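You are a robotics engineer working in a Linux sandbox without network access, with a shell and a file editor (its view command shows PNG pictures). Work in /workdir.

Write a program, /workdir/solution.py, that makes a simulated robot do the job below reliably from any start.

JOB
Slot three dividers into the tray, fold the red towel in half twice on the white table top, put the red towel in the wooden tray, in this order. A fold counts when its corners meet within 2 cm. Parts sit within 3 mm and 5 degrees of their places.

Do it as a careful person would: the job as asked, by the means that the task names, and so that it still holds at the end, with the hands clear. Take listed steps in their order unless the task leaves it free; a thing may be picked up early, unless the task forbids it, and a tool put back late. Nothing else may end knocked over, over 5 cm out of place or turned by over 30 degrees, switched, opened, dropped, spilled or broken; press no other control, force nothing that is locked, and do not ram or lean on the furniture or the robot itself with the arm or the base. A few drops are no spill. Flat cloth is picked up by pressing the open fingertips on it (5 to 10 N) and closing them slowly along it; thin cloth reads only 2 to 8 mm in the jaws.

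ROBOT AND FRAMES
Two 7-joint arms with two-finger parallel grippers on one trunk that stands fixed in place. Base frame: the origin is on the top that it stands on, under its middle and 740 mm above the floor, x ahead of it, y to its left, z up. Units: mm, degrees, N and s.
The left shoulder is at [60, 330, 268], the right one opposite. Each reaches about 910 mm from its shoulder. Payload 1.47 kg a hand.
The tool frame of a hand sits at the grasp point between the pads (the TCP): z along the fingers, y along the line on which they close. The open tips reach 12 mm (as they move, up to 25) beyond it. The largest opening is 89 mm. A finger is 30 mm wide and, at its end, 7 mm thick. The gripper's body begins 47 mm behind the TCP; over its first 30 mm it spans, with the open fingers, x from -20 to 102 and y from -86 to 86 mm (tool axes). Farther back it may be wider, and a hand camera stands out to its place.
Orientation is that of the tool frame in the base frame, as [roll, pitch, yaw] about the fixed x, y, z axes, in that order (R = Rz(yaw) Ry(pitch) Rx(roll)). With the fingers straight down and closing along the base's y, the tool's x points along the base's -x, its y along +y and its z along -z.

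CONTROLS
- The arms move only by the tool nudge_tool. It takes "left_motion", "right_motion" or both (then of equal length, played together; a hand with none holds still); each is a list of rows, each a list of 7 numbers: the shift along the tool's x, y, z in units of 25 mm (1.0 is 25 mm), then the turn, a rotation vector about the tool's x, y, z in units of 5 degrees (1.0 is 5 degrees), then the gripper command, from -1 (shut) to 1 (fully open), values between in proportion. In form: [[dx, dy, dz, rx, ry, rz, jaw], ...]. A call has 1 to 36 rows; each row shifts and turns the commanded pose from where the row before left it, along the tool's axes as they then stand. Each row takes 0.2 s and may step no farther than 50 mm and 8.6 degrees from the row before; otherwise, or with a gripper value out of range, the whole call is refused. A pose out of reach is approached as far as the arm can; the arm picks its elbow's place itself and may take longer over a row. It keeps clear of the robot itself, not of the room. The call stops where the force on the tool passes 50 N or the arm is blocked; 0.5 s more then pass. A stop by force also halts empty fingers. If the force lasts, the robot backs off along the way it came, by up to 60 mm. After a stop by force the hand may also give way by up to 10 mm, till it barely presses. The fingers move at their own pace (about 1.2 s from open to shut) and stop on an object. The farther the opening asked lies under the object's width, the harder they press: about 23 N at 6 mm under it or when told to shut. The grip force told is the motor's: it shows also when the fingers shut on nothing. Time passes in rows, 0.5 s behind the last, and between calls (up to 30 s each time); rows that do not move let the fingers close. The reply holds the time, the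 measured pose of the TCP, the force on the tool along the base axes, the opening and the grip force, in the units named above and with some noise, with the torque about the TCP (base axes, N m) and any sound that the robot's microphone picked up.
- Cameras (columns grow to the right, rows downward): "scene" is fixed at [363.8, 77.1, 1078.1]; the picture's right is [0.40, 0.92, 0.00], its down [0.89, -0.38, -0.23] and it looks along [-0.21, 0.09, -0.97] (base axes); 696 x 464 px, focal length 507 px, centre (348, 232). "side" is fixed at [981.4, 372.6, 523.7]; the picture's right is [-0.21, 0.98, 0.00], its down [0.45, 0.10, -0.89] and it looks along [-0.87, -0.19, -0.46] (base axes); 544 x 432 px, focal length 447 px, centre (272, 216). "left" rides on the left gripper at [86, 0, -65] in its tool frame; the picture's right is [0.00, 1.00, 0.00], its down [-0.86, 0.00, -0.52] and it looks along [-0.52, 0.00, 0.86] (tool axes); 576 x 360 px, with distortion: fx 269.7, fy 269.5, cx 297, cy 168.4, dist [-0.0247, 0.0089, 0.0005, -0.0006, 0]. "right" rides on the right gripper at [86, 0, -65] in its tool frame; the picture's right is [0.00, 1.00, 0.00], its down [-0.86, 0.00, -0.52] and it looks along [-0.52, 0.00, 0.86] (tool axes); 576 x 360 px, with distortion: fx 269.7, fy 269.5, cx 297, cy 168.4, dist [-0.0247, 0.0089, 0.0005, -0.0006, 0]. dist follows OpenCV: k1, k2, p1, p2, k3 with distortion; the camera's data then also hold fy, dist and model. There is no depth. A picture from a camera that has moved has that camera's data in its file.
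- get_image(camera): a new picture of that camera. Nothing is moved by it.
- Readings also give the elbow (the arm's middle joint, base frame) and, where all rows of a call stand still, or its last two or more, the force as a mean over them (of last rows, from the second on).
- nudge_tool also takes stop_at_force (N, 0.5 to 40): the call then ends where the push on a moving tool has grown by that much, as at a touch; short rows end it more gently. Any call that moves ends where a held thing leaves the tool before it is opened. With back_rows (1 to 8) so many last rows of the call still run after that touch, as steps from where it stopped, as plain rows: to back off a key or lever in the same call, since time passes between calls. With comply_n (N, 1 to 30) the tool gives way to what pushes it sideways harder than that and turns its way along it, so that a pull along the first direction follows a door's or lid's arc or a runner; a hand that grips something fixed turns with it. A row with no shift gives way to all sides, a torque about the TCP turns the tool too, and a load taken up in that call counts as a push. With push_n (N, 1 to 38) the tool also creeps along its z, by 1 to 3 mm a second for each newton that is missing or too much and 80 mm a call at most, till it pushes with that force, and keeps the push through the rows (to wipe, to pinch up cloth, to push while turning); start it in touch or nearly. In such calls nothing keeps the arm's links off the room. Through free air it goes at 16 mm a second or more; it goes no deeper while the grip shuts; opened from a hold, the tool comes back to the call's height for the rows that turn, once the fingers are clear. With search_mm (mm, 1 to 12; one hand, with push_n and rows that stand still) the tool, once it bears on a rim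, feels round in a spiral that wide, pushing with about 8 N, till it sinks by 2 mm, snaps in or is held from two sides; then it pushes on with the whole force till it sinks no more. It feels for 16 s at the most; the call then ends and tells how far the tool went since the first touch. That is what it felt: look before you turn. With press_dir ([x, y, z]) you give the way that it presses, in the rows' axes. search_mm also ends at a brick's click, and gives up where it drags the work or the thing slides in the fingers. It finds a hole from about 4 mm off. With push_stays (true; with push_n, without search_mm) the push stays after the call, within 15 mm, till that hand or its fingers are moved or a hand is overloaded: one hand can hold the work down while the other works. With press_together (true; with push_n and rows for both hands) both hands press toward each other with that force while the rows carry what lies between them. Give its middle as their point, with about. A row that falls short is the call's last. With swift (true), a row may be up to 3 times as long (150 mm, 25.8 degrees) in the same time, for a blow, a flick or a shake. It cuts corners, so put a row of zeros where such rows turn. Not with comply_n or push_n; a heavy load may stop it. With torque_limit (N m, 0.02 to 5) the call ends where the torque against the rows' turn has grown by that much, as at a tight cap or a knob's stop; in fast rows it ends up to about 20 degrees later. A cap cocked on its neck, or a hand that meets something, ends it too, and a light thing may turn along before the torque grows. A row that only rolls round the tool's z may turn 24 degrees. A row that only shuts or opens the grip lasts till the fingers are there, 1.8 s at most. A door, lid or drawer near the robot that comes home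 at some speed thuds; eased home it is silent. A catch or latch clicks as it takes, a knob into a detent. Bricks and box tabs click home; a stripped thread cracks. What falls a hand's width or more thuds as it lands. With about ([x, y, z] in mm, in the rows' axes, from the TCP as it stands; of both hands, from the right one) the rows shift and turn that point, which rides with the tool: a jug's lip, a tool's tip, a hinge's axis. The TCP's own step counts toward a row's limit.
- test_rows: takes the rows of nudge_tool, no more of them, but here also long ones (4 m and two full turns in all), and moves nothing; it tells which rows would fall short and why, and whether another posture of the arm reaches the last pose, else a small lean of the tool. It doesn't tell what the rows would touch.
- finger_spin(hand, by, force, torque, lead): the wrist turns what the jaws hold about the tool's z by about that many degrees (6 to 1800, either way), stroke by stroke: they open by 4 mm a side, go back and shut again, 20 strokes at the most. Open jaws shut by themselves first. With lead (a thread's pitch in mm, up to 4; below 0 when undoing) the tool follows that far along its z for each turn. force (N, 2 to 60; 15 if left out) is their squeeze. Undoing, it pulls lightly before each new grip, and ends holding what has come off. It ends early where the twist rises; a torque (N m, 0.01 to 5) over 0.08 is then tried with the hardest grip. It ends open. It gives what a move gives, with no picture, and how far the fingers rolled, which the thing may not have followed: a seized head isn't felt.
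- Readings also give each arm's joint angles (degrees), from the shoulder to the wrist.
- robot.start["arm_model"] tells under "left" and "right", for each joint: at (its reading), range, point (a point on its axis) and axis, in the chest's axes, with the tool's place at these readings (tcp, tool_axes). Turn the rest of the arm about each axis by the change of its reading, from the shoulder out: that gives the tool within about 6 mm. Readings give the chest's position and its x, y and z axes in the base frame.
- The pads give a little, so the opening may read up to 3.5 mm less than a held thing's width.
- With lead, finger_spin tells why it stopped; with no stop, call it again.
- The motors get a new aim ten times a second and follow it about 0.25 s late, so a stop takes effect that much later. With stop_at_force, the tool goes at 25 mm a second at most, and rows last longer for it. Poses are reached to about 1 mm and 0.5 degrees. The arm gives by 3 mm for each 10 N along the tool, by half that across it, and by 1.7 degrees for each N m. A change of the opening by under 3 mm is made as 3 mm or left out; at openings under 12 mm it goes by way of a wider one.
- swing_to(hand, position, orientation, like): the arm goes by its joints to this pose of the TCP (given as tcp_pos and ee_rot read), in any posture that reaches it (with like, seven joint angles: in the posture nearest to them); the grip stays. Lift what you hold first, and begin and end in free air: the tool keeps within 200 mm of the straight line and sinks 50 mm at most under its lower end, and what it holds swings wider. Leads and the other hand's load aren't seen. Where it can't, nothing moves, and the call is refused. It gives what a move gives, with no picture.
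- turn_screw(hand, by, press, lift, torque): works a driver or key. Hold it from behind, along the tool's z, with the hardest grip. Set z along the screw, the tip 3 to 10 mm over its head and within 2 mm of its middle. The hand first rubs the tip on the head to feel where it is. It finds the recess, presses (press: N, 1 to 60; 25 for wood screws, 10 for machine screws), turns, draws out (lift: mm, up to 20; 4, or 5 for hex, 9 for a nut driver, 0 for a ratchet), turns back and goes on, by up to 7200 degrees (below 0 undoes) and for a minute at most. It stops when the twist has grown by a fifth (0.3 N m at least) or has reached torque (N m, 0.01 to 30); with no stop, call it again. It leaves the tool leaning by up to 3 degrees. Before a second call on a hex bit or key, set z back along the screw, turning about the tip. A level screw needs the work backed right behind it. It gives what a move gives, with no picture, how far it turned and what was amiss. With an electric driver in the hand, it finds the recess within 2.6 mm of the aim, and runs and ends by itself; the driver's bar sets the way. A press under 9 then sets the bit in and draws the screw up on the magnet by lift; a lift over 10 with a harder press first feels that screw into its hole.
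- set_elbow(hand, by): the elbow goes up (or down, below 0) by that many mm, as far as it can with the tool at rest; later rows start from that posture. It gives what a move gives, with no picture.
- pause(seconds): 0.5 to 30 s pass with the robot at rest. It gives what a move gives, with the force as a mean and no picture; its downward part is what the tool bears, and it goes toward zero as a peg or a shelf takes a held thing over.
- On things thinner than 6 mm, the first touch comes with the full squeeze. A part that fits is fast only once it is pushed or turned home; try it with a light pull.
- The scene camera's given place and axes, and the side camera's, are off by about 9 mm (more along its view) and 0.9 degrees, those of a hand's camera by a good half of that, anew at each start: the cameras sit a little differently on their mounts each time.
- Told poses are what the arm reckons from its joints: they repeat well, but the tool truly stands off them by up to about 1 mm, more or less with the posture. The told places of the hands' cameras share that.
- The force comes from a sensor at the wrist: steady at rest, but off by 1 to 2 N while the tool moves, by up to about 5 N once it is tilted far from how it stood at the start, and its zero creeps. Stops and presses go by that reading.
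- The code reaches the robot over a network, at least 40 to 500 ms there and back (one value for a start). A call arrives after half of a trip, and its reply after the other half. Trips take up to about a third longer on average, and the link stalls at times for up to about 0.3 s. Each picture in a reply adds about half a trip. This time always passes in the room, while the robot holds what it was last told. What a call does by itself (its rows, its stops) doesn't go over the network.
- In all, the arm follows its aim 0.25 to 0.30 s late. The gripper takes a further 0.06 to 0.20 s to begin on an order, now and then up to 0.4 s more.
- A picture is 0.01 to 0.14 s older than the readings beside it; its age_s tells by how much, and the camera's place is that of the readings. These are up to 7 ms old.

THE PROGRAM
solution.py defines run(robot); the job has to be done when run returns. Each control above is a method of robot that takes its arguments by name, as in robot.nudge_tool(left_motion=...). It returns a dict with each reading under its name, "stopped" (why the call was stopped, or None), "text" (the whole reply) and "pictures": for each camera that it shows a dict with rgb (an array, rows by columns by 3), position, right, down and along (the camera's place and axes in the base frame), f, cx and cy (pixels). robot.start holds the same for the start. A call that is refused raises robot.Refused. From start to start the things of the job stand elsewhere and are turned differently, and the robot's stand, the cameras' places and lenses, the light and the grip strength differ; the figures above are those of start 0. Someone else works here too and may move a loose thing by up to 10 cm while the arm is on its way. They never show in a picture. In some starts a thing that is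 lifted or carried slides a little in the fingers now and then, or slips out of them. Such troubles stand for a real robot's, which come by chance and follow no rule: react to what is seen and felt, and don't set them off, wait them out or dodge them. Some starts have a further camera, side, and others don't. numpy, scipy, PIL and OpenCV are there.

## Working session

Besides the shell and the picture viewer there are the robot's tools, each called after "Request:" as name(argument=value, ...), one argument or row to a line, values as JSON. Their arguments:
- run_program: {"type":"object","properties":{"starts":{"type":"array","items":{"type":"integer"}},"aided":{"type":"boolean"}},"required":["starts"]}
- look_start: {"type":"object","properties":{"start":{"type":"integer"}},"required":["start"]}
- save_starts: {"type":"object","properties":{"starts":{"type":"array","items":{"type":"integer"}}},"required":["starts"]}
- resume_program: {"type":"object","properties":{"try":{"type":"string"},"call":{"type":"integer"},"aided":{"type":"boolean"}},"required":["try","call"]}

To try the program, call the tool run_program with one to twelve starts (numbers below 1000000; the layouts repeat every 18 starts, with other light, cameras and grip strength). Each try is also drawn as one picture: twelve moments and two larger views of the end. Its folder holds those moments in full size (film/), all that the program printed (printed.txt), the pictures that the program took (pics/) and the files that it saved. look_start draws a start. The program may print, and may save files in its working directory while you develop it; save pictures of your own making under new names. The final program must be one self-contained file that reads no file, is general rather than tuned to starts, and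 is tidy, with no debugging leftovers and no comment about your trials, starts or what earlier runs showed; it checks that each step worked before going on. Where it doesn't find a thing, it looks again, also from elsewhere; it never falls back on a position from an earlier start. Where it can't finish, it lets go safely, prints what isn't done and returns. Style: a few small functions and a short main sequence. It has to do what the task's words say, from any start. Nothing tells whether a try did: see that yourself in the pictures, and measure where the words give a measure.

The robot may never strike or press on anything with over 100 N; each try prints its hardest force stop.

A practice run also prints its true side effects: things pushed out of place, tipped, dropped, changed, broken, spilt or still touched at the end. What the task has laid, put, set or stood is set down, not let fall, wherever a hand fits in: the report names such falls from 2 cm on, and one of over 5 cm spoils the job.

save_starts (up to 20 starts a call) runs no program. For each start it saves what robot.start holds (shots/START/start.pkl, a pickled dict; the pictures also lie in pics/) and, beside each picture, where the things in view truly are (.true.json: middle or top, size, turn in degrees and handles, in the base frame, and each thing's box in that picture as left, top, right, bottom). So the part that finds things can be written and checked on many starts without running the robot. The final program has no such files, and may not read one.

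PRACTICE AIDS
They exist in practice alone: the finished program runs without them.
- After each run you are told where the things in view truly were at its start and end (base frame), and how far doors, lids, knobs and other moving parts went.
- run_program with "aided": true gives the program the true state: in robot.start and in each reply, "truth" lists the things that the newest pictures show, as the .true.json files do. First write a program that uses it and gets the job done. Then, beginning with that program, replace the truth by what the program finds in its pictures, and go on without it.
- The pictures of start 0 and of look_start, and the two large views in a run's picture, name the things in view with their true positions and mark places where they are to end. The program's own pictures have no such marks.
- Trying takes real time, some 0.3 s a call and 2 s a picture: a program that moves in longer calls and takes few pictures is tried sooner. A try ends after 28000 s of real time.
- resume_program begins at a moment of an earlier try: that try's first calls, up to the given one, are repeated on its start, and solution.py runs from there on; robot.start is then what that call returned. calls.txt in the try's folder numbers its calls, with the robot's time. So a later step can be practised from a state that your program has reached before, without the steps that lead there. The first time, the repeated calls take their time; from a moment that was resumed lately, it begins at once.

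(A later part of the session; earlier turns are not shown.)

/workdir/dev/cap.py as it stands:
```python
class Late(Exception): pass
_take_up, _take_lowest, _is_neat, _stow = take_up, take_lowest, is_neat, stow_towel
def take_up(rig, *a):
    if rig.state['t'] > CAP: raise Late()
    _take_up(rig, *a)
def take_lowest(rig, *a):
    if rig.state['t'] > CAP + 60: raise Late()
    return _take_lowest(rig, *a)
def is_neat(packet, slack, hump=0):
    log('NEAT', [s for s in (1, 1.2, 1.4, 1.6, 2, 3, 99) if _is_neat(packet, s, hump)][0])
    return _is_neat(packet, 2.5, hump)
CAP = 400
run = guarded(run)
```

View /workdir/view/a.png

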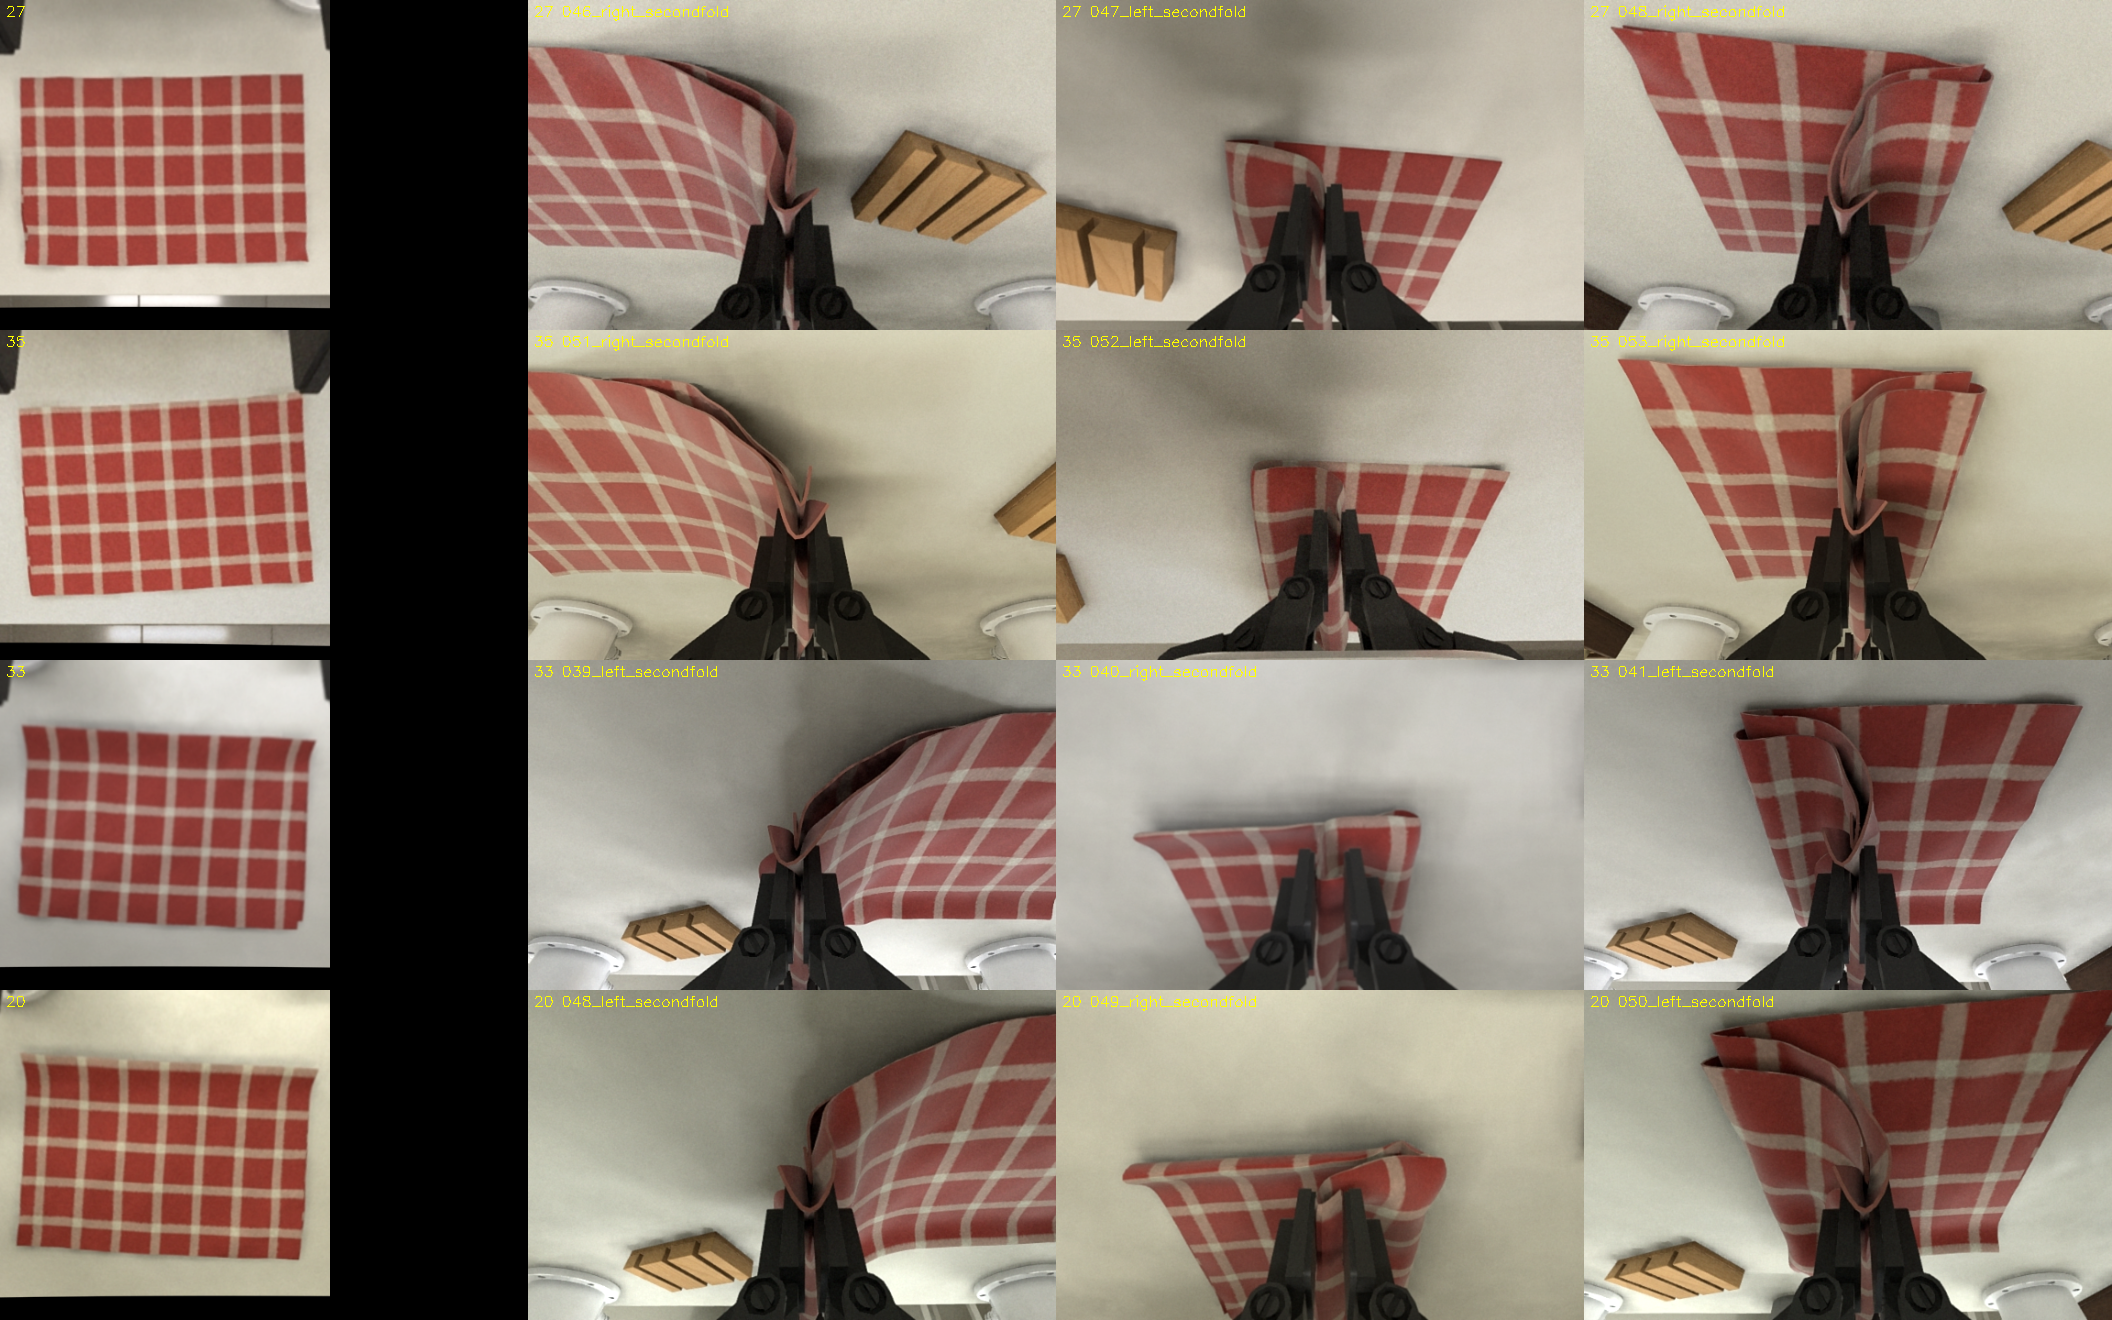

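```bash
cd /workdir; wc -l dev/lib1.py dev/cam.py dev/tv.py dev/dv.py dev/div.py dev/tow.py dev/main.py dev/cap.py dev/dbg.py; cat dev/tow.py
```

```text
  226 dev/lib1.py
  157 dev/cam.py
  161 dev/tv.py
   97 dev/dv.py
  237 dev/div.py
  435 dev/tow.py
   46 dev/main.py
   13 dev/cap.py
   61 dev/dbg.py
 1433 total


# ---------------------------------------------------------------- handling the towel
# `side` is 1 where the tray stands on the left and -1 where it stands on the right.
MIDDLE = 150.       # of the free part of the table, toward the tray
HALFWAY = 330.      # how far ahead the towel's middle comes to lie as it is laid out


def abreast(x, middle, span, z, splay=85.):
    """Poses of both hands side by side, their camera sides turned outward by `splay`; height and splay may be given for each."""
    return {hand: [x, middle + SIDE[hand] * span / 2, height, SIDE[hand] * angle]
            for hand, height, angle in zip(HANDS, z * np.ones(2), splay * np.ones(2))}


def carry(rig, waypoints, step=14.):
    """Move the hands that hold the towel through waypoints."""
    for goals in waypoints:
        need(rig.move(goals, step) and all(map(rig.holds, goals)), 'the towel slipped or was out of reach')


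def press(rig, spots, span, force, toward=(0., 0.), roll=0.):
    """Press the fingertips on the cloth, `span` apart; `spots` gives x, y, heading and maybe pitch for each hand.

    `roll` raises the fingertip that stands `toward` one side.
    """
    def at(z):
        return {hand: np.r_[spot[:2], z, np.r_[spot[2:], 0][:2], roll * np.dot(toward, unit(spot[2] + 90))] for hand, spot in spots.items()}

    for hand, above in at(120).items():
        rig.jaw[hand] = span
        if np.linalg.norm(rig.pose(hand)[:3] - above[:3]) > 70:
            rig.swing(hand, above)
    need(rig.move(at(80), 25) and rig.move(at(48), 25), 'the hand did not reach the towel')
    rig.move(at(8), 4, stop_at_force=4)
    rig.grip(dict.fromkeys(spots, span), 4, push_n=force)


def pinch(rig, spots, span, force, toward=(0., 0.), roll=0.):
    """Close the fingertips along the cloth and lift it a little; with `toward`, one finger stands and the other strokes that way."""
    press(rig, spots, span, force, toward, roll)
    if rig.grip(dict.fromkeys(spots, 0), 13, np.multiply(toward, span / 2 - 2), 1.3 * roll, push_n=force):
        rig.grip(dict.fromkeys(spots, 0), 3, push_n=force)
    show(rig, 'closed') #D
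    rig.move({hand: np.r_[rig.pose(hand)[:2], 48, spot[2:]] for hand, spot in spots.items()}, 8)
    show(rig, 'pinched') #D
    return all(map(rig.holds, spots))


def iron(rig, hand, spot, way):
    """Hold the cloth down with one fingertip and slide the other one away from it."""
    press(rig, {hand: [*spot, heading_near(bearing(way) + 90, bearing(spot - SHOULDER[hand]))]}, 13, 8, way, 2)
    rig.grip({hand: 81}, 13, 34 * way, push_n=8)
    rig.shift(hand, 85)
    truth(rig, 'ironed') #D


def stretch(rig, middle, span, most, height, splay=85.):
    """Lift the towel with both hands and part them until it is taut; gives their distance."""
    def pull():
        return (rig.read('right', 'wrist_force')[1] - rig.read('left', 'wrist_force')[1]) / 2

    carry(rig, [abreast(350, middle, span, height, splay)], 25)
    slack = pull()
    while span < most and pull() < slack + .8:
        span += 6
        carry(rig, [abreast(350, middle, span, height, splay)])
    show(rig, f'taut {span}') #D
    return span - 6


def find_tip(rig, side):
    """The towel's foremost tip, wherever it lies, and the bearing that leads inward from it."""
    near, far = HANDS[::side]
    for hand, spot in ((near, [400, 150 * side]), (near, [330, 520 * side]), (far, [400, -250 * side])):
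        rig.park(OTHER[hand])
        with suppress(Setback):
            outline = towel_outline(rig.look(hand, spot, 450), 8)
            tip = outline[np.argmax(outline @ [1, .3 * side])]
            if abs(tip[1] - spot[1]) < 300:
                return tip, bearing(outline[np.linalg.norm(outline - tip, axis=1) < 70].mean(0) - tip)
    raise Setback('the towel is not in view')


def take_up(rig, side, keep=None):
    """Get the towel into one hand, from any state; a hold low over the table is given up, except that of the hand to `keep`."""
    near, far = HANDS[::side]
    for hand in (far, near):
        if rig.pose(hand)[2] < 200 and not (hand == keep and rig.holds(hand)):
            rig.grip({hand: max(60, rig.jaw[hand])})
            rig.shift(hand, max(150, rig.pose(hand)[2]))
            rig.park(hand)
    if len(rig.holders()) == 2:
        rig.grip({near: OPEN})
    for inside in (33, 40, 50, 65):
        if rig.holders():
            return
        tip, inward = find_tip(rig, side)
        spot = tip + inside * unit(inward)
        log('tip', tip, inward) #D
        hand = near if np.linalg.norm(spot - SHOULDER[near]) < 680 else far
        rig.park(OTHER[hand])
        if not pinch(rig, {hand: [*spot, heading_near(inward, bearing(spot - SHOULDER[hand]))]}, inside + 17, 8):
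            rig.shift(hand, 150)
    need(rig.holders(), 'the towel was not caught')


def put_down(rig):
    """Lower what the hands hold to the middle of the table and let go."""
    hands = rig.holders()
    if hands:
        rig.move({hand: [330, 130 * SIDE[hand], 200, 0] for hand in hands}, 25)
    for hand in hands:
        rig.shift(hand, 35, 5, stop_at_force=6)
        rig.grip({hand: 60})


def hang(rig, hand, axis, twisted=0.):
    carry(rig, [{hand: [*axis, 690, bearing(axis - SHOULDER[hand]) + twisted, 20]}], 30)


def take_lowest(rig, hand, axis, misses):
    """Take the lowest tip of the hanging towel between the pads; gives its height, or None."""
    def view(heading, height):
        rig.swing(hand, [*(axis + 170 * unit(heading)), height, heading, -60])
        return rig.picture(hand)

    headings, twists = SIDE[hand] * np.array([97, 76, 55]), np.roll([0, 65, -65, 30, -30], -2 * misses)
    hang(rig, OTHER[hand], axis, twists[0] * SIDE[hand])
    pic = view(headings[1], 360)
    rays = hanging_tips(pic)
    if not len(rays):
        return None
    height = pic.position[2] + rays[0, 2] / np.linalg.norm(rays[0, :2]) * np.linalg.norm(axis - pic.position[:2])
    for i, widest in enumerate((33, 48, 48)):
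        if i:
            hang(rig, OTHER[hand], axis, twists[i] * SIDE[hand])
            rig.call('pause', seconds=3.)
        found = lowest_tip([view(heading, np.clip(height + 75, 260, 500)) for heading in headings], axis)
        log('lowest', found) #D
        if found:
            tip, ahead = found[0], unit(headings)[0]
            widths = np.where((tip[0] + 340 * ahead < 570) & (tip[0] + 200 * ahead > 275), found[1], 99)
            if min(widths) < widest:
                break
    if not found:
        return None
    heading = headings[np.argmin(widths)]
    rig.move({hand: [*(tip[:2] + 90 * unit(heading)), tip[2] + 10, heading, -90]})
    rig.move({hand: [*(tip[:2] + 5 * unit(heading)), tip[2] + 10, heading, -90]}, 25)
    rig.grip({hand: 0})
    rig.shift(hand, tip[2] + 40, 20)
    show(rig, 'air') #D
    return tip[2] if rig.holds(hand) else None


def take_diagonal(rig, side):
    """Pass the towel from hand to hand by its lowest tip until two opposite corners are held; gives about their distance."""
    axis, misses = np.array([310, 70 * side]), 0
    for _ in range(7):
        if not rig.holders():
            take_up(rig, side)
        holder = rig.holders()[0]
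        helper = OTHER[holder]
        rig.grip({helper: OPEN})
        rig.park(helper)
        rig.shift(holder, max(250, rig.pose(holder)[2]))
        height = take_lowest(rig, helper, axis, misses)
        if height is None:
            misses += 1
            continue
        length = 690 - height
        log('length', length) #D
        if length > 485:
            return length
        rig.move(abreast(340, axis[1], length - 20, 450), 30)
        rig.move({holder: [340, axis[1] + SIDE[holder] * .35 * length, 450 - .3 * length, 85 * SIDE[holder]],
                  helper: [340, axis[1] - SIDE[holder] * .35 * length, 450 + .3 * length, 85 * SIDE[helper]]}, 30)
        if rig.holds(helper):
            rig.grip({holder: OPEN})
    put_down(rig)
    raise Setback('two opposite corners were not caught')


def let_go(rig, hands, middle):
    rig.grip(dict.fromkeys(hands, 60))
    rig.move({hand: abreast(280, middle, 420, 260, 45)[hand] for hand in hands})


def view_corners(rig, hand, middle, end):
    return rig.look(hand, [400, middle + 60 * SIDE[end]], 240, 0, 15)


def take_corner(rig, hand, middle, end):
    """Pinch the trailing corner on one hand's side (`end`), with the pleat along its short edge; gives its name, or None.

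    The hand on that side comes with its wrist wound outward, for the turn that it will have to make.
    """
    for opening, force, flaw in ((44, 8, 1.4), (48, 9, 1.7), (52, 10, 1.7)):
        corner = trailing_corner(view_corners(rig, hand, middle, end), middle, SIDE[end])
        log('corner', corner) #D
        if corner.flaw > flaw:
            return None
        heading = wrap(corner.inward + 180 - 45 * SIDE[end])
        inset = np.array([20, 10 + opening / 2]) + .7 * max(0, corner.gap - 5)
        spot = corner.point - quadrant(heading) @ (inset * [1, SIDE[end]])
        if hand == end:
            azimuth = bearing(spot - SHOULDER[hand])
            heading = azimuth + np.clip(heading + 180 * SIDE[hand] - azimuth, -168, 168)
        if pinch(rig, {hand: [*spot, heading]}, opening, force):
            return corner.name


def draw_diagonal(rig, middle, span):
    """Draw the towel, held by opposite corners, onto the table, so that the other two corners trail as flaps."""
    carry(rig, [abreast(350, middle, span - 80, 400)], 25)
    span = stretch(rig, middle, span - 54, span, 400) - 6
    carry(rig, [abreast(x, middle, span, z) for x, z in ((545, 305), (300, 172), (195, 75))], 18)


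def take_flaps(rig, upper, middle):
    """Let go of the drawn towel and take both flaps, the upper one first; tells whether that worked."""
    let_go(rig, HANDS, middle)
    if take_corner(rig, upper, middle, upper) is None:
        return False
    carry(rig, [{upper: abreast(260, middle, 280, 130)[upper]}], 25)
    return take_corner(rig, OTHER[upper], middle, OTHER[upper]) is not None


def take_short_edge(rig, first, middle):
    """With a long edge held, draw the corner under one hand onto the table and take it with the other; gives its name, or None."""
    second = OTHER[first]
    rise = 170 * (np.array(HANDS) == second)
    span = np.linalg.norm(rig.pose(first)[:2] - rig.pose(second)[:2]) - 25
    carry(rig, [abreast(300, middle, span - 20, 200)], 25)
    span = np.sqrt(stretch(rig, middle, span, 420, 400) ** 2 - 170 ** 2)
    carry(rig, [abreast(545, middle, span, 320 + rise)], 20)
    carry(rig, [abreast(x, middle, span, z) for x, z in ((300, 180 + rise), (195, 85 + rise), (195, 85))], 18)
    let_go(rig, [second], middle)
    return take_corner(rig, second, middle - 45 * SIDE[first], first)


def take_edge(rig, side):
    """Get the ends of a short edge into the hands; gives the name of each hand's corner and the hand that took its corner first.

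    A tip taken in the air is twisted, so each hand swaps it for a corner that trails flat as the towel is drawn onto the table.
    The first hand has to take the upper flap, or the other one would hook over the edge. The far hand is to hold an even corner:
    those stick out a little and stay flat, as the second fold needs it. Where that doesn't suit, the other diagonal does.
    """
    (near, far), middle, span = HANDS[::side], 140 * side, None
    for attempt in range(8):
        if not span:
            take_up(rig, side, far if attempt else None)
            span, first = take_diagonal(rig, side), near
        draw_diagonal(rig, middle, span)
        let_go(rig, [first], middle)
        pic, span = view_corners(rig, first, middle, first), None
        flap = trailing_corner(pic, middle, SIDE[first])
        log('flap', first, flap, rig.state['t']) #D
        if flap.flaw > 1.4:
            continue
        upper = first if lies_on_top(pic, flap, SIDE[first]) else OTHER[first]
        if upper != first or flap.name % 2 != (first == near):
            span, first = take_flaps(rig, upper, middle) and 450, upper
        elif take_corner(rig, first, middle, first) is not None:
            name = take_short_edge(rig, first, MIDDLE * side)
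            if name is not None and name % 2 == (first == far):
                return {OTHER[first]: name, first: name ^ 1}, first
    raise Setback('a short edge was not caught')


def lay_out(rig, middle, first):
    """Lay the towel, held by a short edge, flat on the table; the hand that took its corner first turns along with it."""
    splay = np.where(np.array(HANDS) == first, -85, 85)
    carry(rig, [abreast(350, middle, 230, 250, splay)], 25)
    span = stretch(rig, middle, 270, 330, 480, splay)
    need(span < 324, 'a long edge was taken for a short one')
    carry(rig, [abreast(550, middle, span, 462, splay)], 20)
    rig.call('pause', seconds=1.5)
    truth(rig, 'curtain') #D
    carry(rig, [abreast(x, middle, span, z, splay) for x, z in ((545, 420), (190, 70))], 28)
    let_go(rig, HANDS, middle)


def first_fold(rig, side, names):
    """Pinch the middles of both long edges, lift the towel so that its halves hang together, and lay it down."""
    (near, far), middle = HANDS[::side], MIDDLE * side
    for force in (8, 9, 10):
        rig.park(far)
        pic = rig.look(near, [460, middle], 450, 0, 14)
        outline = towel_outline(pic)
        ends = stripe_ends(pic, outline, np.array([HALFWAY, outline[np.abs(outline[:, 0] - HALFWAY) < 30, 1].mean()]))
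        heading, width = bearing(ends['left'] - ends['right']) - 90, np.linalg.norm(ends['left'] - ends['right']) + 45
        log('ends', ends, heading, width) #D
        need(-45 < width - SHORT < 28 and abs(heading) < 15, 'the towel did not lie flat')
        spots = {hand: [*(end + unit(heading) * (4 if names[hand] > 1 else -4)), heading + 90 * SIDE[hand]] for hand, end in ends.items()}
        rig.swing(near, abreast(280, middle, 420, 260, 45)[near])
        if pinch(rig, spots, 46, force):
            break
        let_go(rig, HANDS, middle)
    need(len(rig.holders()) == 2, 'the long edges were not caught')
    span = stretch(rig, middle, 259, 300, 270)
    carry(rig, [abreast(515, middle, span, 250)])
    rig.call('pause', seconds=2.)
    truth(rig, 'double') #D
    carry(rig, [abreast(x, middle, span, z) for x, z in ((295, 130), (220, 40))])
    let_go(rig, HANDS, middle)


def second_fold(rig, side):
    """Pinch both ends of the doubled towel's far edge and lay that edge on the near one."""
    near, far = HANDS[::side]
    out, inset, pitch, tilt = {near: -1, far: 1}, {near: 8, far: 40}, {near: 0, far: -10}, {near: .5, far: 1}
    rig.park(far)
    outline = towel_outline(rig.look(near, [380, MIDDLE * side], 360), 3)
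    centre, heading, size, filled = rectangle(outline)
    log('rect', centre, heading, size, filled) #D
    need(np.all(np.abs(size - [LONG / 2, SHORT + 5]) < [11, 18]) and filled > .95, 'the first fold was not true')
    ends = {near: centre - quadrant(heading) @ (size / 2 * [1, side]), far: outer_corner(outline, np.diag([1, -side]))}
    spots = {hand: [*(ends[hand] + [-inset[hand] * out[hand], 18 * side]), 90 - 90 * out[hand], pitch[hand]] for hand in out}
    need(pinch(rig, spots, 44, 7, (0, side), 3.5), 'the doubled edge was not caught')
    span, reach = rig.pose(far)[0] - rig.pose(near)[0], ends[far][0] - rig.pose(far)[0]
    bite = np.mean([(rig.pose(hand)[1] - ends[hand][1]) * side for hand in out])
    aim = {near: np.array([208., 190 * side]), far: np.array([208. + span, 190 * side])}

    def at(short, z, roll=0):
        return {hand: [*(aim[hand] - [0, short * side]), z, 90 - 90 * out[hand], pitch[hand], -roll * side * out[hand] * tilt[hand]] for hand in out}

    carry(rig, [at(180, 95)])
    behind = (rig.pose(far)[:2] - towel_outline(rig.picture(far)))
    log('behind', (behind[np.abs(behind[:, 0]) < 50, 1] * side).max(initial=0)) #D
    need((behind[np.abs(behind[:, 0]) < 50, 1] * side).max(initial=0) < 35, 'the lower layer was left behind')
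    carry(rig, [at(200, 162), at(162, 135), at(100, 85)])
    seen = {hand: outer_corner(towel_outline(rig.picture(hand)), np.diag([out[hand], side])) for hand in out}
    log('seen', seen, 'bite', bite) #D
    need(abs(seen[far][1] - aim[far][1]) < 60, 'the doubled towel did not lie flat')
    aim = {far: seen[far] - [reach, 0], near: np.array([seen[far][0] - reach - span, seen[near][1]])}
    carry(rig, [at(bite + 13, 58, 15), at(bite - 12, 38, 25)], 8)
    rig.grip(dict.fromkeys(HANDS, 30), 3)
    rig.move(at(bite - 16, 85, 10), 10)
    rig.move(at(90, 220))
    rig.park(far)


def see_packet(rig, side, spot, z, name, heading=0.):
    """The twice folded towel, with corner `name` on top, as seen from above a spot."""
    pic = rig.look(HANDS[::side][0], spot + 62 * unit(heading), 340, heading)
    centre, heading, size, filled = rectangle(towel_outline(pic, z))
    packet = Packet(centre, heading, size, filled, *corner_stack(pic, quadrant(heading) * [1, side], name, z + 3))
    log('packet', *packet) #D
    return packet


def smooth_edge(rig, side, name):
    """Iron the edge flat where the fingers have curled it; gives the packet as it lies then."""
    hand, packet = HANDS[::side][0], see_packet(rig, side, np.array([320, 125 * side]), 6, name)
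    for insides in ((packet.size[0] - 20, 48, 17), (30,)):
        ways = quadrant(packet.heading) * [1, side]
        for inside in insides:
            iron(rig, hand, packet.corner - ways @ [inside, 55], ways[:, 1])
        packet = see_packet(rig, side, packet.centre, 6, name)
        if packet.short[1] < 12 and packet.flaw < 1:
            break
    return packet


def is_neat(packet, slack, hump=0.):
    """Whether a packet is a quarter of the towel with its corners together; a `slack` over 1 eases the limits, a `hump` may shorten it."""
    misfit = np.abs(packet.size - [207 - hump / 2, 160]) / [14 + hump / 2, 10]
    return max(*misfit, (1 - packet.filled) / (.05 + hump / 1000), np.linalg.norm(packet.short) / 12.5, packet.flaw) < slack


def fold_towel(rig, side):
    """Fold the towel twice on the table; gives the packet and the name of the corner that lies on top."""
    names, first = take_edge(rig, side)
    log('names', names, _C[0]) #D
    lay_out(rig, MIDDLE * side, first)
    first_fold(rig, side, names)
    second_fold(rig, side)
    top = names[HANDS[::side][1]]
    return smooth_edge(rig, side, top), top


def compartment(tray):
    """The middle of the tray's free part."""
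    return tray.middle - 52 * unit(tray.heading)


def lay_off(rig, hand, onward, slack):
    """Set the folded towel's pinched end down, stroke it back out and draw some slack out of the rest."""
    rig.shift(hand, 22, 4, stop_at_force=3)
    rig.grip({hand: 86}, 17, -(41 + slack) * onward, push_n=7)
    rig.shift(hand, 130, 14)


def take_packet(rig, side, packet, name):
    """Gather up all layers of the folded towel near the end that has no corners; jaws that stay wide have jammed on a crease."""
    hand = HANDS[::side][0]
    for inside, widest in ((69, 9.5), (73, 9.5), (65, 11), (70, 14)):
        onward = unit(packet.heading)
        spot = packet.centre + (inside - packet.size[0] / 2) * onward
        if pinch(rig, {hand: [*spot, packet.heading + 90 * side]}, OPEN, 10, onward) and 3.5 < rig.read(hand, 'gripper_width') < widest:
            rig.picture(hand) #D
            return
        rig.picture(hand) #D
        lay_off(rig, hand, onward, 6)
        packet = see_packet(rig, side, packet.centre, 6, name)
        need(is_neat(packet, 2), 'the folds came undone')
    raise Setback('the folded towel was not caught')


def stow_towel(rig, tray, packet, name):
    """Draw the folded towel in over the tray's front, so that it trails flat, and stroke out the pinch; gives the packet as it lies then."""
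    side = int(np.sign(tray.middle[1]))
    hand, place, ahead = HANDS[::side][0], compartment(tray), heading_near(tray.heading, 0)
    front = (tray.middle - place) @ unit(ahead) + 230

    def at(x, z, roll=0):
        return {hand: [*(place + x * unit(ahead)), z, ahead + 90 * side, 0, roll * side]}

    take_packet(rig, side, packet, name)
    carry(rig, [{hand: rig.pose(hand) + [x, 0, z, 0, 0, 0]} for x, z in ((20, 50), (65, 105), (95, 165))], 16)
    truth(rig, 'hanging') #D
    carry(rig, [{hand: [place[0] + front, 300 * side, 220, 90 * side]}, at(front, 220), at(front, 170)], 25)
    carry(rig, [at(104, 132), at(52, 92, 10), at(14, 68, 20)], 14)
    carry(rig, [at(34, 42, 18), at(29, 40)], 6)
    show(rig, 'down'); rig.picture(hand) #D
    lay_off(rig, hand, unit(ahead), 19)
    packet = see_packet(rig, side, place, 12, name, 90 * side)
    end = (packet.centre - place) @ unit(ahead) - packet.size[0] / 2
    if packet.size[0] < 190 and end > -85:
        press(rig, {hand: at(end + 14, 0)[hand][[0, 1, 3]]}, 13, 7)
        rig.grip({hand: 13}, 10, -min(205 - packet.size[0], end + 100) * unit(ahead), push_n=7)
        rig.shift(hand, 130, 14)
        packet = see_packet(rig, side, place, 12, name, 90 * side)
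    return packet
```

```bash
cd /workdir; cat dev/lib1.py dev/main.py dev/cap.py dev/dbg.py dev/mk.sh
```

```text
from collections import namedtuple
from contextlib import suppress
from functools import cached_property
from itertools import chain, product

import numpy as np
import cv2
from scipy.ndimage import gaussian_filter1d, map_coordinates, minimum_filter1d
from scipy.optimize import least_squares
from scipy.spatial.transform import Rotation

HANDS = ('left', 'right')
SHOULDER = {'left': np.array([60., 330.]), 'right': np.array([60., -330.])}
OTHER = {'left': 'right', 'right': 'left'}
SIDE = {'left': 1, 'right': -1}
OPEN = 89.


class Setback(Exception):
    """A step that didn't work out."""


def need(condition, otherwise):
    if not condition:
        raise Setback(otherwise)


def wrap(angle, period=360.):
    return (angle + period / 2) % period - period / 2


def heading_near(line, heading):
    """Of a line's two ways, the one nearer to a heading."""
    return heading + wrap(line - heading, 180)


def bearing(v):
    return np.degrees(np.arctan2(v[1], v[0]))


def unit(angle):
    return np.array([np.cos(np.radians(angle)), np.sin(np.radians(angle))])


def quadrant(angle):
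    """A way and the way to its left, as columns."""
    return unit(angle + np.array([0, 90]))


def attitude(heading, pitch=0., roll=0.):
    """Tool axes: fingers down, camera side toward `heading`, fingers swung that way by `pitch` and to its left by `roll`."""
    return Rotation.from_euler('ZXY', [heading, 180 + roll, pitch], degrees=True).as_matrix()


def angles_of(axes):
    heading, roll, pitch = Rotation.from_matrix(axes @ attitude(0)).as_euler('ZXY', degrees=True)
    return np.array([heading, -pitch, roll])


def full(pose):
    return np.r_[pose, 0., 0.][:6]


def lean(hand, point):
    """Outward tilt of the tool for points that an upright tool doesn't reach."""
    v = point[:2] - SHOULDER[hand]
    beyond = max(0., np.hypot(np.hypot(*v) - 76, point[2] - 22) - 625)
    within = max(0., np.interp(point[2], [40, 160], [215, 290]) - np.hypot(*v)) * min(1., 1.3 * unit(bearing(v))[0] ** 2)
    return Rotation.from_rotvec(np.r_[unit(bearing(v) - 90), 0] * (.28 * beyond - .2 * within), degrees=True).as_matrix()


def tool_axes(hand, pose):
    return lean(hand, pose) @ attitude(*pose[3:])


def pose_of(hand, point, axes):
    return np.r_[point, angles_of(lean(hand, point).T @ axes)]


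class Rig:
    def __init__(self, robot):
        self.robot, self.state = robot, robot.start
        self.jaw = {hand: OPEN for hand in HANDS}
        self.mount = {}

    def call(self, name, **args):
        try:
            reply = getattr(self.robot, name)(**args)
        except self.robot.Refused as refusal:
            raise Setback(f'the robot refused a move: {refusal}')
        if 't' in reply:
            self.state = reply
        return reply

    def read(self, hand, what):
        return np.array(self.state[f'{hand}_{what}'], float)

    def holds(self, hand):
        return self.jaw[hand] == 0 and self.read(hand, 'gripper_width') > .45 and self.read(hand, 'grasp_force') > 1

    def holders(self):
        return [hand for hand in HANDS if self.holds(hand)]

    def axes(self, hand):
        return Rotation.from_euler('xyz', self.read(hand, 'ee_rot'), degrees=True).as_matrix()

    def pose(self, hand):
        """[x, y, z, heading, pitch, roll]"""
        return pose_of(hand, self.read(hand, 'tcp_pos'), self.axes(hand))

    def polar(self, hand, pose):
        v = pose[:2] - SHOULDER[hand]
        return np.array([np.hypot(*v), bearing(v), pose[2], wrap(pose[3] - bearing(v)), *pose[4:]])

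    def path(self, hand, goal, arc, n):
        a, b = self.polar(hand, self.pose(hand)), self.polar(hand, goal)
        s = np.linspace(0, 1, n + 1)[:, None]
        q = a + (b - a) * s
        xy = SHOULDER[hand] + q[:, :1] * unit(q[:, 1]).T if arc else self.pose(hand)[:2] * (1 - s) + goal[:2] * s
        return np.c_[xy, q[:, 2], q[:, 1] + q[:, 3], q[:, 4:]]

    def follow(self, paths, **options):
        """Run the hands through lists of poses, in step."""
        frames = {hand: [(self.read(hand, 'tcp_pos'), self.axes(hand))] + [(pose[:3], tool_axes(hand, pose)) for pose in path]
                  for hand, path in paths.items()}
        legs = [[(q - p, R, Rotation.from_matrix(R.T @ Q).as_rotvec(degrees=True)) for (p, R), (q, Q) in zip(f, f[1:])]
                for f in frames.values()]
        rows = []
        for leg in zip(*legs):
            n = int(max(max(np.linalg.norm(shift) / 49, np.linalg.norm(spin) / 8.4) for shift, _, spin in leg)) + 1
            rows += [[np.r_[shift @ R @ turn(spin * i / n) / 25 / n, spin / 5 / n, 2 * self.jaw[hand] / OPEN - 1].tolist()
                      for hand, (shift, R, spin) in zip(paths, leg)] for i in range(n)]
        for i in range(0, len(rows), 36):
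            motions = {f'{hand}_motion': list(motion) for hand, motion in zip(paths, zip(*rows[i:i + 36]))}
            stopped = self.call('nudge_tool', **motions, **options)['stopped']
            if stopped:
                return stopped

    def move(self, goals, step=45., arc=False, **options):
        """Move hands to their goals together, straight or round their shoulders; tells whether they got there."""
        goals = {hand: full(goal) for hand, goal in goals.items()}
        for _ in range(3):
            legs = np.concatenate([np.diff(self.path(hand, goal, arc, 20), axis=0) for hand, goal in goals.items()])
            n = int(20 * max(np.linalg.norm(legs[:, :3], axis=1).max() / step, np.abs(legs[:, 3:]).sum(1).max() / 7.5)) + 1
            holding = self.holders()
            stopped = self.follow({hand: self.path(hand, goal, arc, n)[1:] for hand, goal in goals.items()}, **options)
            if not stopped or 'left the tool' not in stopped or self.holders() != holding:
                break
        return not stopped and all(np.linalg.norm(self.pose(hand)[:3] - goal[:3]) < 15 for hand, goal in goals.items())

    def shift(self, hand, z, step=30., **options):
        pose = self.pose(hand)
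        pose[2] = z
        return self.move({hand: pose}, step, **options)

    def posture(self, hand, pose):
        """Joint angles for a pose, with the elbow in the upright plane through the shoulder."""
        model = self.robot.start['arm_model'][hand]
        points, axes = np.array(model['point']), np.array(model['axis'])
        target = pose[:3] - self.robot.start['chest position']

        def miss(free):
            turns = Rotation.from_rotvec(axes * (np.insert(free, 2, 0) - model['at'])[:, None], degrees=True).as_matrix()
            p, R = np.array(model['tcp']), np.array(model['tool_axes']).T
            for point, turn in zip(points[::-1], turns[::-1]):
                p, R = point + turn @ (p - point), turn @ R
            return np.r_[p - target, 100 * (R - tool_axes(hand, pose)).ravel()]

        sign = -axes[0, 2]
        _, azimuth, _, twist = self.polar(hand, pose)[:4]
        return np.insert(least_squares(miss, [-sign * azimuth, -10, 130, 0, 60, sign * twist]).x, 2, 0)

    def swing(self, hand, goal, spin=0.):
        """Go to a pose by the joints, or straight in from the free middle; `spin` turns the shoulder under an upright upper arm."""
        def reached(pose):
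            angles = Rotation.from_matrix(tool_axes(hand, pose)).as_euler('xyz', degrees=True)
            like = self.posture(hand, pose) + spin * np.array([1, 0, -1, 0, 0, 0, 0])
            try:
                return self.call('swing_to', hand=hand, position=pose[:3].tolist(), orientation=angles.tolist(), like=like.tolist())
            except Setback:
                log('REFUSED', hand, pose) #D
                return None

        goal = full(goal)
        sweep = abs(self.polar(hand, goal)[1] - self.polar(hand, self.pose(hand))[1])
        if not all(map(reached, self.path(hand, goal, True, int(sweep // 70) + 1)[1:])):
            if goal[1] * SIDE[hand] < 0:
                reached(np.r_[270, .35 * goal[1], max(goal[2], 170), goal[3:]])
            self.move({hand: goal}, arc=goal[1] * SIDE[hand] > 0, stop_at_force=10)

    def grip(self, openings, rows=1, drift=(0., 0.), roll=0., **options):
        """Set the jaws, while the hands shift by `drift` on the level and the fingers swing that way by `roll`."""
        motions = {}
        for hand, opening in openings.items():
            shift = np.r_[drift, 0] @ self.axes(hand) / 25 / rows
            steps = np.linspace(self.jaw[hand], opening, rows + 1)[1:]
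            motions[f'{hand}_motion'] = [np.r_[shift, roll * np.sign(shift[1]) / 5 / rows, 0, 0, 2 * s / OPEN - 1].tolist() for s in steps]
            self.jaw[hand] = opening
        return self.call('nudge_tool', **motions, **options)['stopped']

    def calibrate(self):
        """Park the hands and find out how their cameras sit."""
        for hand in sorted(HANDS, key=lambda hand: -SIDE[hand] * self.pose(hand)[1]):
            self.park(hand)
            self.mount[hand] = find_mount([shot['pictures'][hand] for shot in (self.robot.start, self.call('get_image', camera=hand))])[0]

    def picture(self, hand):
        data = self.call('get_image', camera=hand)['pictures'][hand]
        tool, mount = np.array([data['right'], data['down'], data['along']]).T @ LENS_AXES, self.mount[hand]
        return Picture(data, self.read(hand, 'tcp_pos') + tool @ (LENS_AT + mount[:3]), LENS_AXES @ (tool @ turn(mount[3:])).T)

    def look(self, hand, spot, height, heading=0., pitch=12.):
        """Picture from `height` above `spot`, between the open fingers."""
        if self.jaw[hand] != OPEN:
            self.grip({hand: OPEN})
        self.swing(hand, [*(np.r_[spot[:2], height] - attitude(heading, pitch) @ LENS_AT), heading, pitch])
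        return self.picture(hand)

    def park(self, hand):
        self.swing(hand, [*(SHOULDER[hand] + 300 * unit(30 * SIDE[hand])), 400, 0, 10])

    def stand_clear(self, hand):
        """Park with the upper arm upright, which leaves the most room beside the arm's foot."""
        pose = [*(SHOULDER[hand] + 460 * unit(20 * SIDE[hand])), 440, 20 * SIDE[hand]]
        if np.linalg.norm(self.pose(hand)[:3] - pose[:3]) > 10:
            self.swing(hand, pose, 85 * SIDE[hand])


# ---------------------------------------------------------------- the job
def fold_and_stow(rig, tray):
    """Fold the towel and put it in the tray, from the beginning again as long as a check fails."""
    side, reason = int(np.sign(tray.middle[1])), None
    for slack in (1, 1.1, 1.2, 1.35, 1.5, 1.7, 2, 2.5):
        log('ATTEMPT', slack, rig.state['t'], _C[0]) #D
        try:
            packet, top = fold_towel(rig, side)
            log('FOLDED', is_neat(packet, slack), rig.state['t'], _C[0]) #D
            need(is_neat(packet, slack), 'its corners did not meet')
            tray = slot_dividers(rig, tray)
            packet = stow_towel(rig, tray, packet, top)
            log('STOWED', is_neat(packet, 1.2 * slack, 45), rig.state['t'], _C[0]) #D
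            need(is_neat(packet, 1.2 * slack, 45), 'it did not stay folded in the tray')
            need(np.all(np.abs((packet.corner - compartment(tray)) @ quadrant(tray.heading)) < [125, 103]), 'it lay against a wall of the tray')
            return
        except Setback as setback:
            log('SETBACK', setback, rig.state['t'], _C[0]); truth(rig, 'setback') #D
            reason = setback
    raise reason


def finish(rig):
    """Lower what is still held to the table, let go and take the hands away."""
    with suppress(Setback):
        put_down(rig)
    for hand in HANDS:
        with suppress(Setback):
            rig.shift(hand, max(200, rig.pose(hand)[2]))
            rig.park(hand)


def run(robot):
    rig, to_do = Rig(robot), 'slotting the dividers, folding the towel and putting it in the tray'
    rig.truth = robot.start.get('truth', []) #D
    try:
        rig.calibrate()
        tray = slot_dividers(rig, find_tray(rig))
        log('DIVIDERS', rig.state['t'], _C[0]) #D
        to_do = 'folding the towel and putting it in the tray'
        fold_and_stow(rig, tray)
    except Setback as setback:
        print(f'Not done: {to_do} ({setback}).')
    finish(rig)
class Late(Exception): pass
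_take_up, _take_lowest, _is_neat, _stow = take_up, take_lowest, is_neat, stow_towel
def take_up(rig, *a):
    if rig.state['t'] > CAP: raise Late()
    _take_up(rig, *a)
def take_lowest(rig, *a):
    if rig.state['t'] > CAP + 60: raise Late()
    return _take_lowest(rig, *a)
def is_neat(packet, slack, hump=0):
    log('NEAT', [s for s in (1, 1.2, 1.4, 1.6, 2, 3, 99) if _is_neat(packet, s, hump)][0])
    return _is_neat(packet, 2.5, hump)
CAP = 400
run = guarded(run)


import pickle, json, time, sys
np.set_printoptions(precision=1, suppress=True, linewidth=200)
_LOG = open('log.txt', 'w'); _N = [0]; _C = [0]
np.set_printoptions(legacy='1.25')
def log(*a): print(*a, file=_LOG, flush=True)
def things(rig, name): return [t for t in getattr(rig, 'truth', []) if t['name'] == name]
def tw(rig, tag=''):
    t = things(rig, 'red towel')
    log('  T', tag, 't', rig.state['t'], 'call', _C[0], t and (np.array(t[0]['own_corners']).astype(int).tolist(), t[0]['lies_open'], t[0]['top_z'], 'spread', int(np.linalg.norm(np.array(t[0]['own_corners'])[:, None] - t[0]['own_corners'], axis=2).max())))
_picture = Rig.picture
def _saved(rig, hand, tag=None):
    pic = _picture(rig, hand); _N[0] += 1
    f = sys._getframe(1)
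    while f.f_code.co_name in ('look', 'view', 'view_corners', 'survey', '<dictcomp>', '<listcomp>'): f = f.f_back
    tag = tag or f.f_code.co_name.replace('_', '')
    pickle.dump({**rig.state, 'pictures': {hand: pic.data}, 'truth': getattr(rig, 'truth', []), 'place': (pic.position, pic.axes)}, open(f'snap_{_N[0]:03d}_{hand}_{tag}.pkl', 'wb'))
    log('  P', _N[0], tag, 'call', _C[0]) if any(k in tag for k in ('tray', 'divider', 'lookouts')) else tw(rig, f'#{_N[0]} {tag}')
    return pic
Rig.picture = _saved
def show(rig, tag=''):
    log('  S', tag, 't', rig.state['t'], 'call', _C[0], *[f"| {h[0]} {rig.pose(h).round().astype(int)} F{rig.state[h+'_wrist_force']} w{rig.state[h+'_gripper_width']}" for h in HANDS], (rig.state['stopped'] or '')[:60])
def resumed(robot):
    g = Rig(robot); start = int(__import__('os').getcwd().split('start')[-1])
    S0 = pickle.load(open(f'/workdir/shots/{start}/start.pkl', 'rb'))
    robot.start['arm_model'] = S0['arm_model']
    g.mount = {h: find_mount([S0['pictures'][h]])[0] for h in HANDS}
    g.jaw = {h: (0 if g.read(h, 'grasp_force') > 5 else float(g.read(h, 'gripper_width'))) for h in HANDS}
    return g
_call = Rig.call
def _logged(self, name, **args):
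    _C[0] += 1
    r = _call(self, name, **args)
    if 'truth' in r: self.truth = r['truth']
    for h in HANDS:
        if h + '_elbow' in r and r[h + '_elbow'][0] < -160: log('ELBOW', name, h, r[h + '_elbow'], [int(v) for v in r[h + '_joint angles']])
    if r.get('stopped') and 'as was asked' not in r['stopped']: log('STOP', r.get('t'), r['stopped'][:150])
    for line in r.get('text', '').split('\n'):
        if ('short' in line or 'out of reach' in line) and name != 'get_image': log('SHORT', r.get('t'), line[:200])
    return r
Rig.call = _logged
def truth(g, tag):
    r = g.call('get_image', camera='scene'); _N[0] += 1
    pickle.dump({**g.state, **r}, open(f'snap_{_N[0]:03d}_scene_{tag}.pkl', 'wb'))
    tw(g, f'#{_N[0]} {tag}'); t = things(g, 'red towel')
    return np.array(t[0]['own_corners']) if t else None
def guarded(f):
    def run(robot):
        try: f(robot)
        except Exception:
            import traceback; log(traceback.format_exc()[-1500:]); print('crashed')
    return run
START = int(__import__('os').getcwd().split('start')[-1]) if 'start' in __import__('os').getcwd() else -1
def variant():
    n = json.load(open('/workdir/dev/var.json')); json.dump(n + 1, open('/workdir/dev/var.json', 'w')); log('VARIANT', n)
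    return n
def dv(rig, hand=None):
    for t in things(rig, 'tray divider') + [t for t in things(rig, 'wooden tray') if 'centre' in t]:
        if hand and t['name'] == 'tray divider' and t['centre'][2] < 60: continue
        log('   true', t['name'][:4], t['centre'], t['yaw'], t['tilt'], hand and t['name'] == 'tray divider' and rig.axes(hand).T @ (t['centre'] - rig.read(hand, 'tcp_pos')) or '' if False else (rig.axes(hand).T @ (t['centre'] - rig.read(hand, 'tcp_pos')) if hand else ''))
#!/bin/bash
cd /workdir; cat dev/lib1.py dev/cam.py dev/tv.py dev/dv.py dev/dbg.py $(for f in "$@"; do echo dev/$f.py; done) > solution.py; python3 -m py_compile solution.py && python3 -m pyflakes solution.py 2>/dev/null | grep undefined
```

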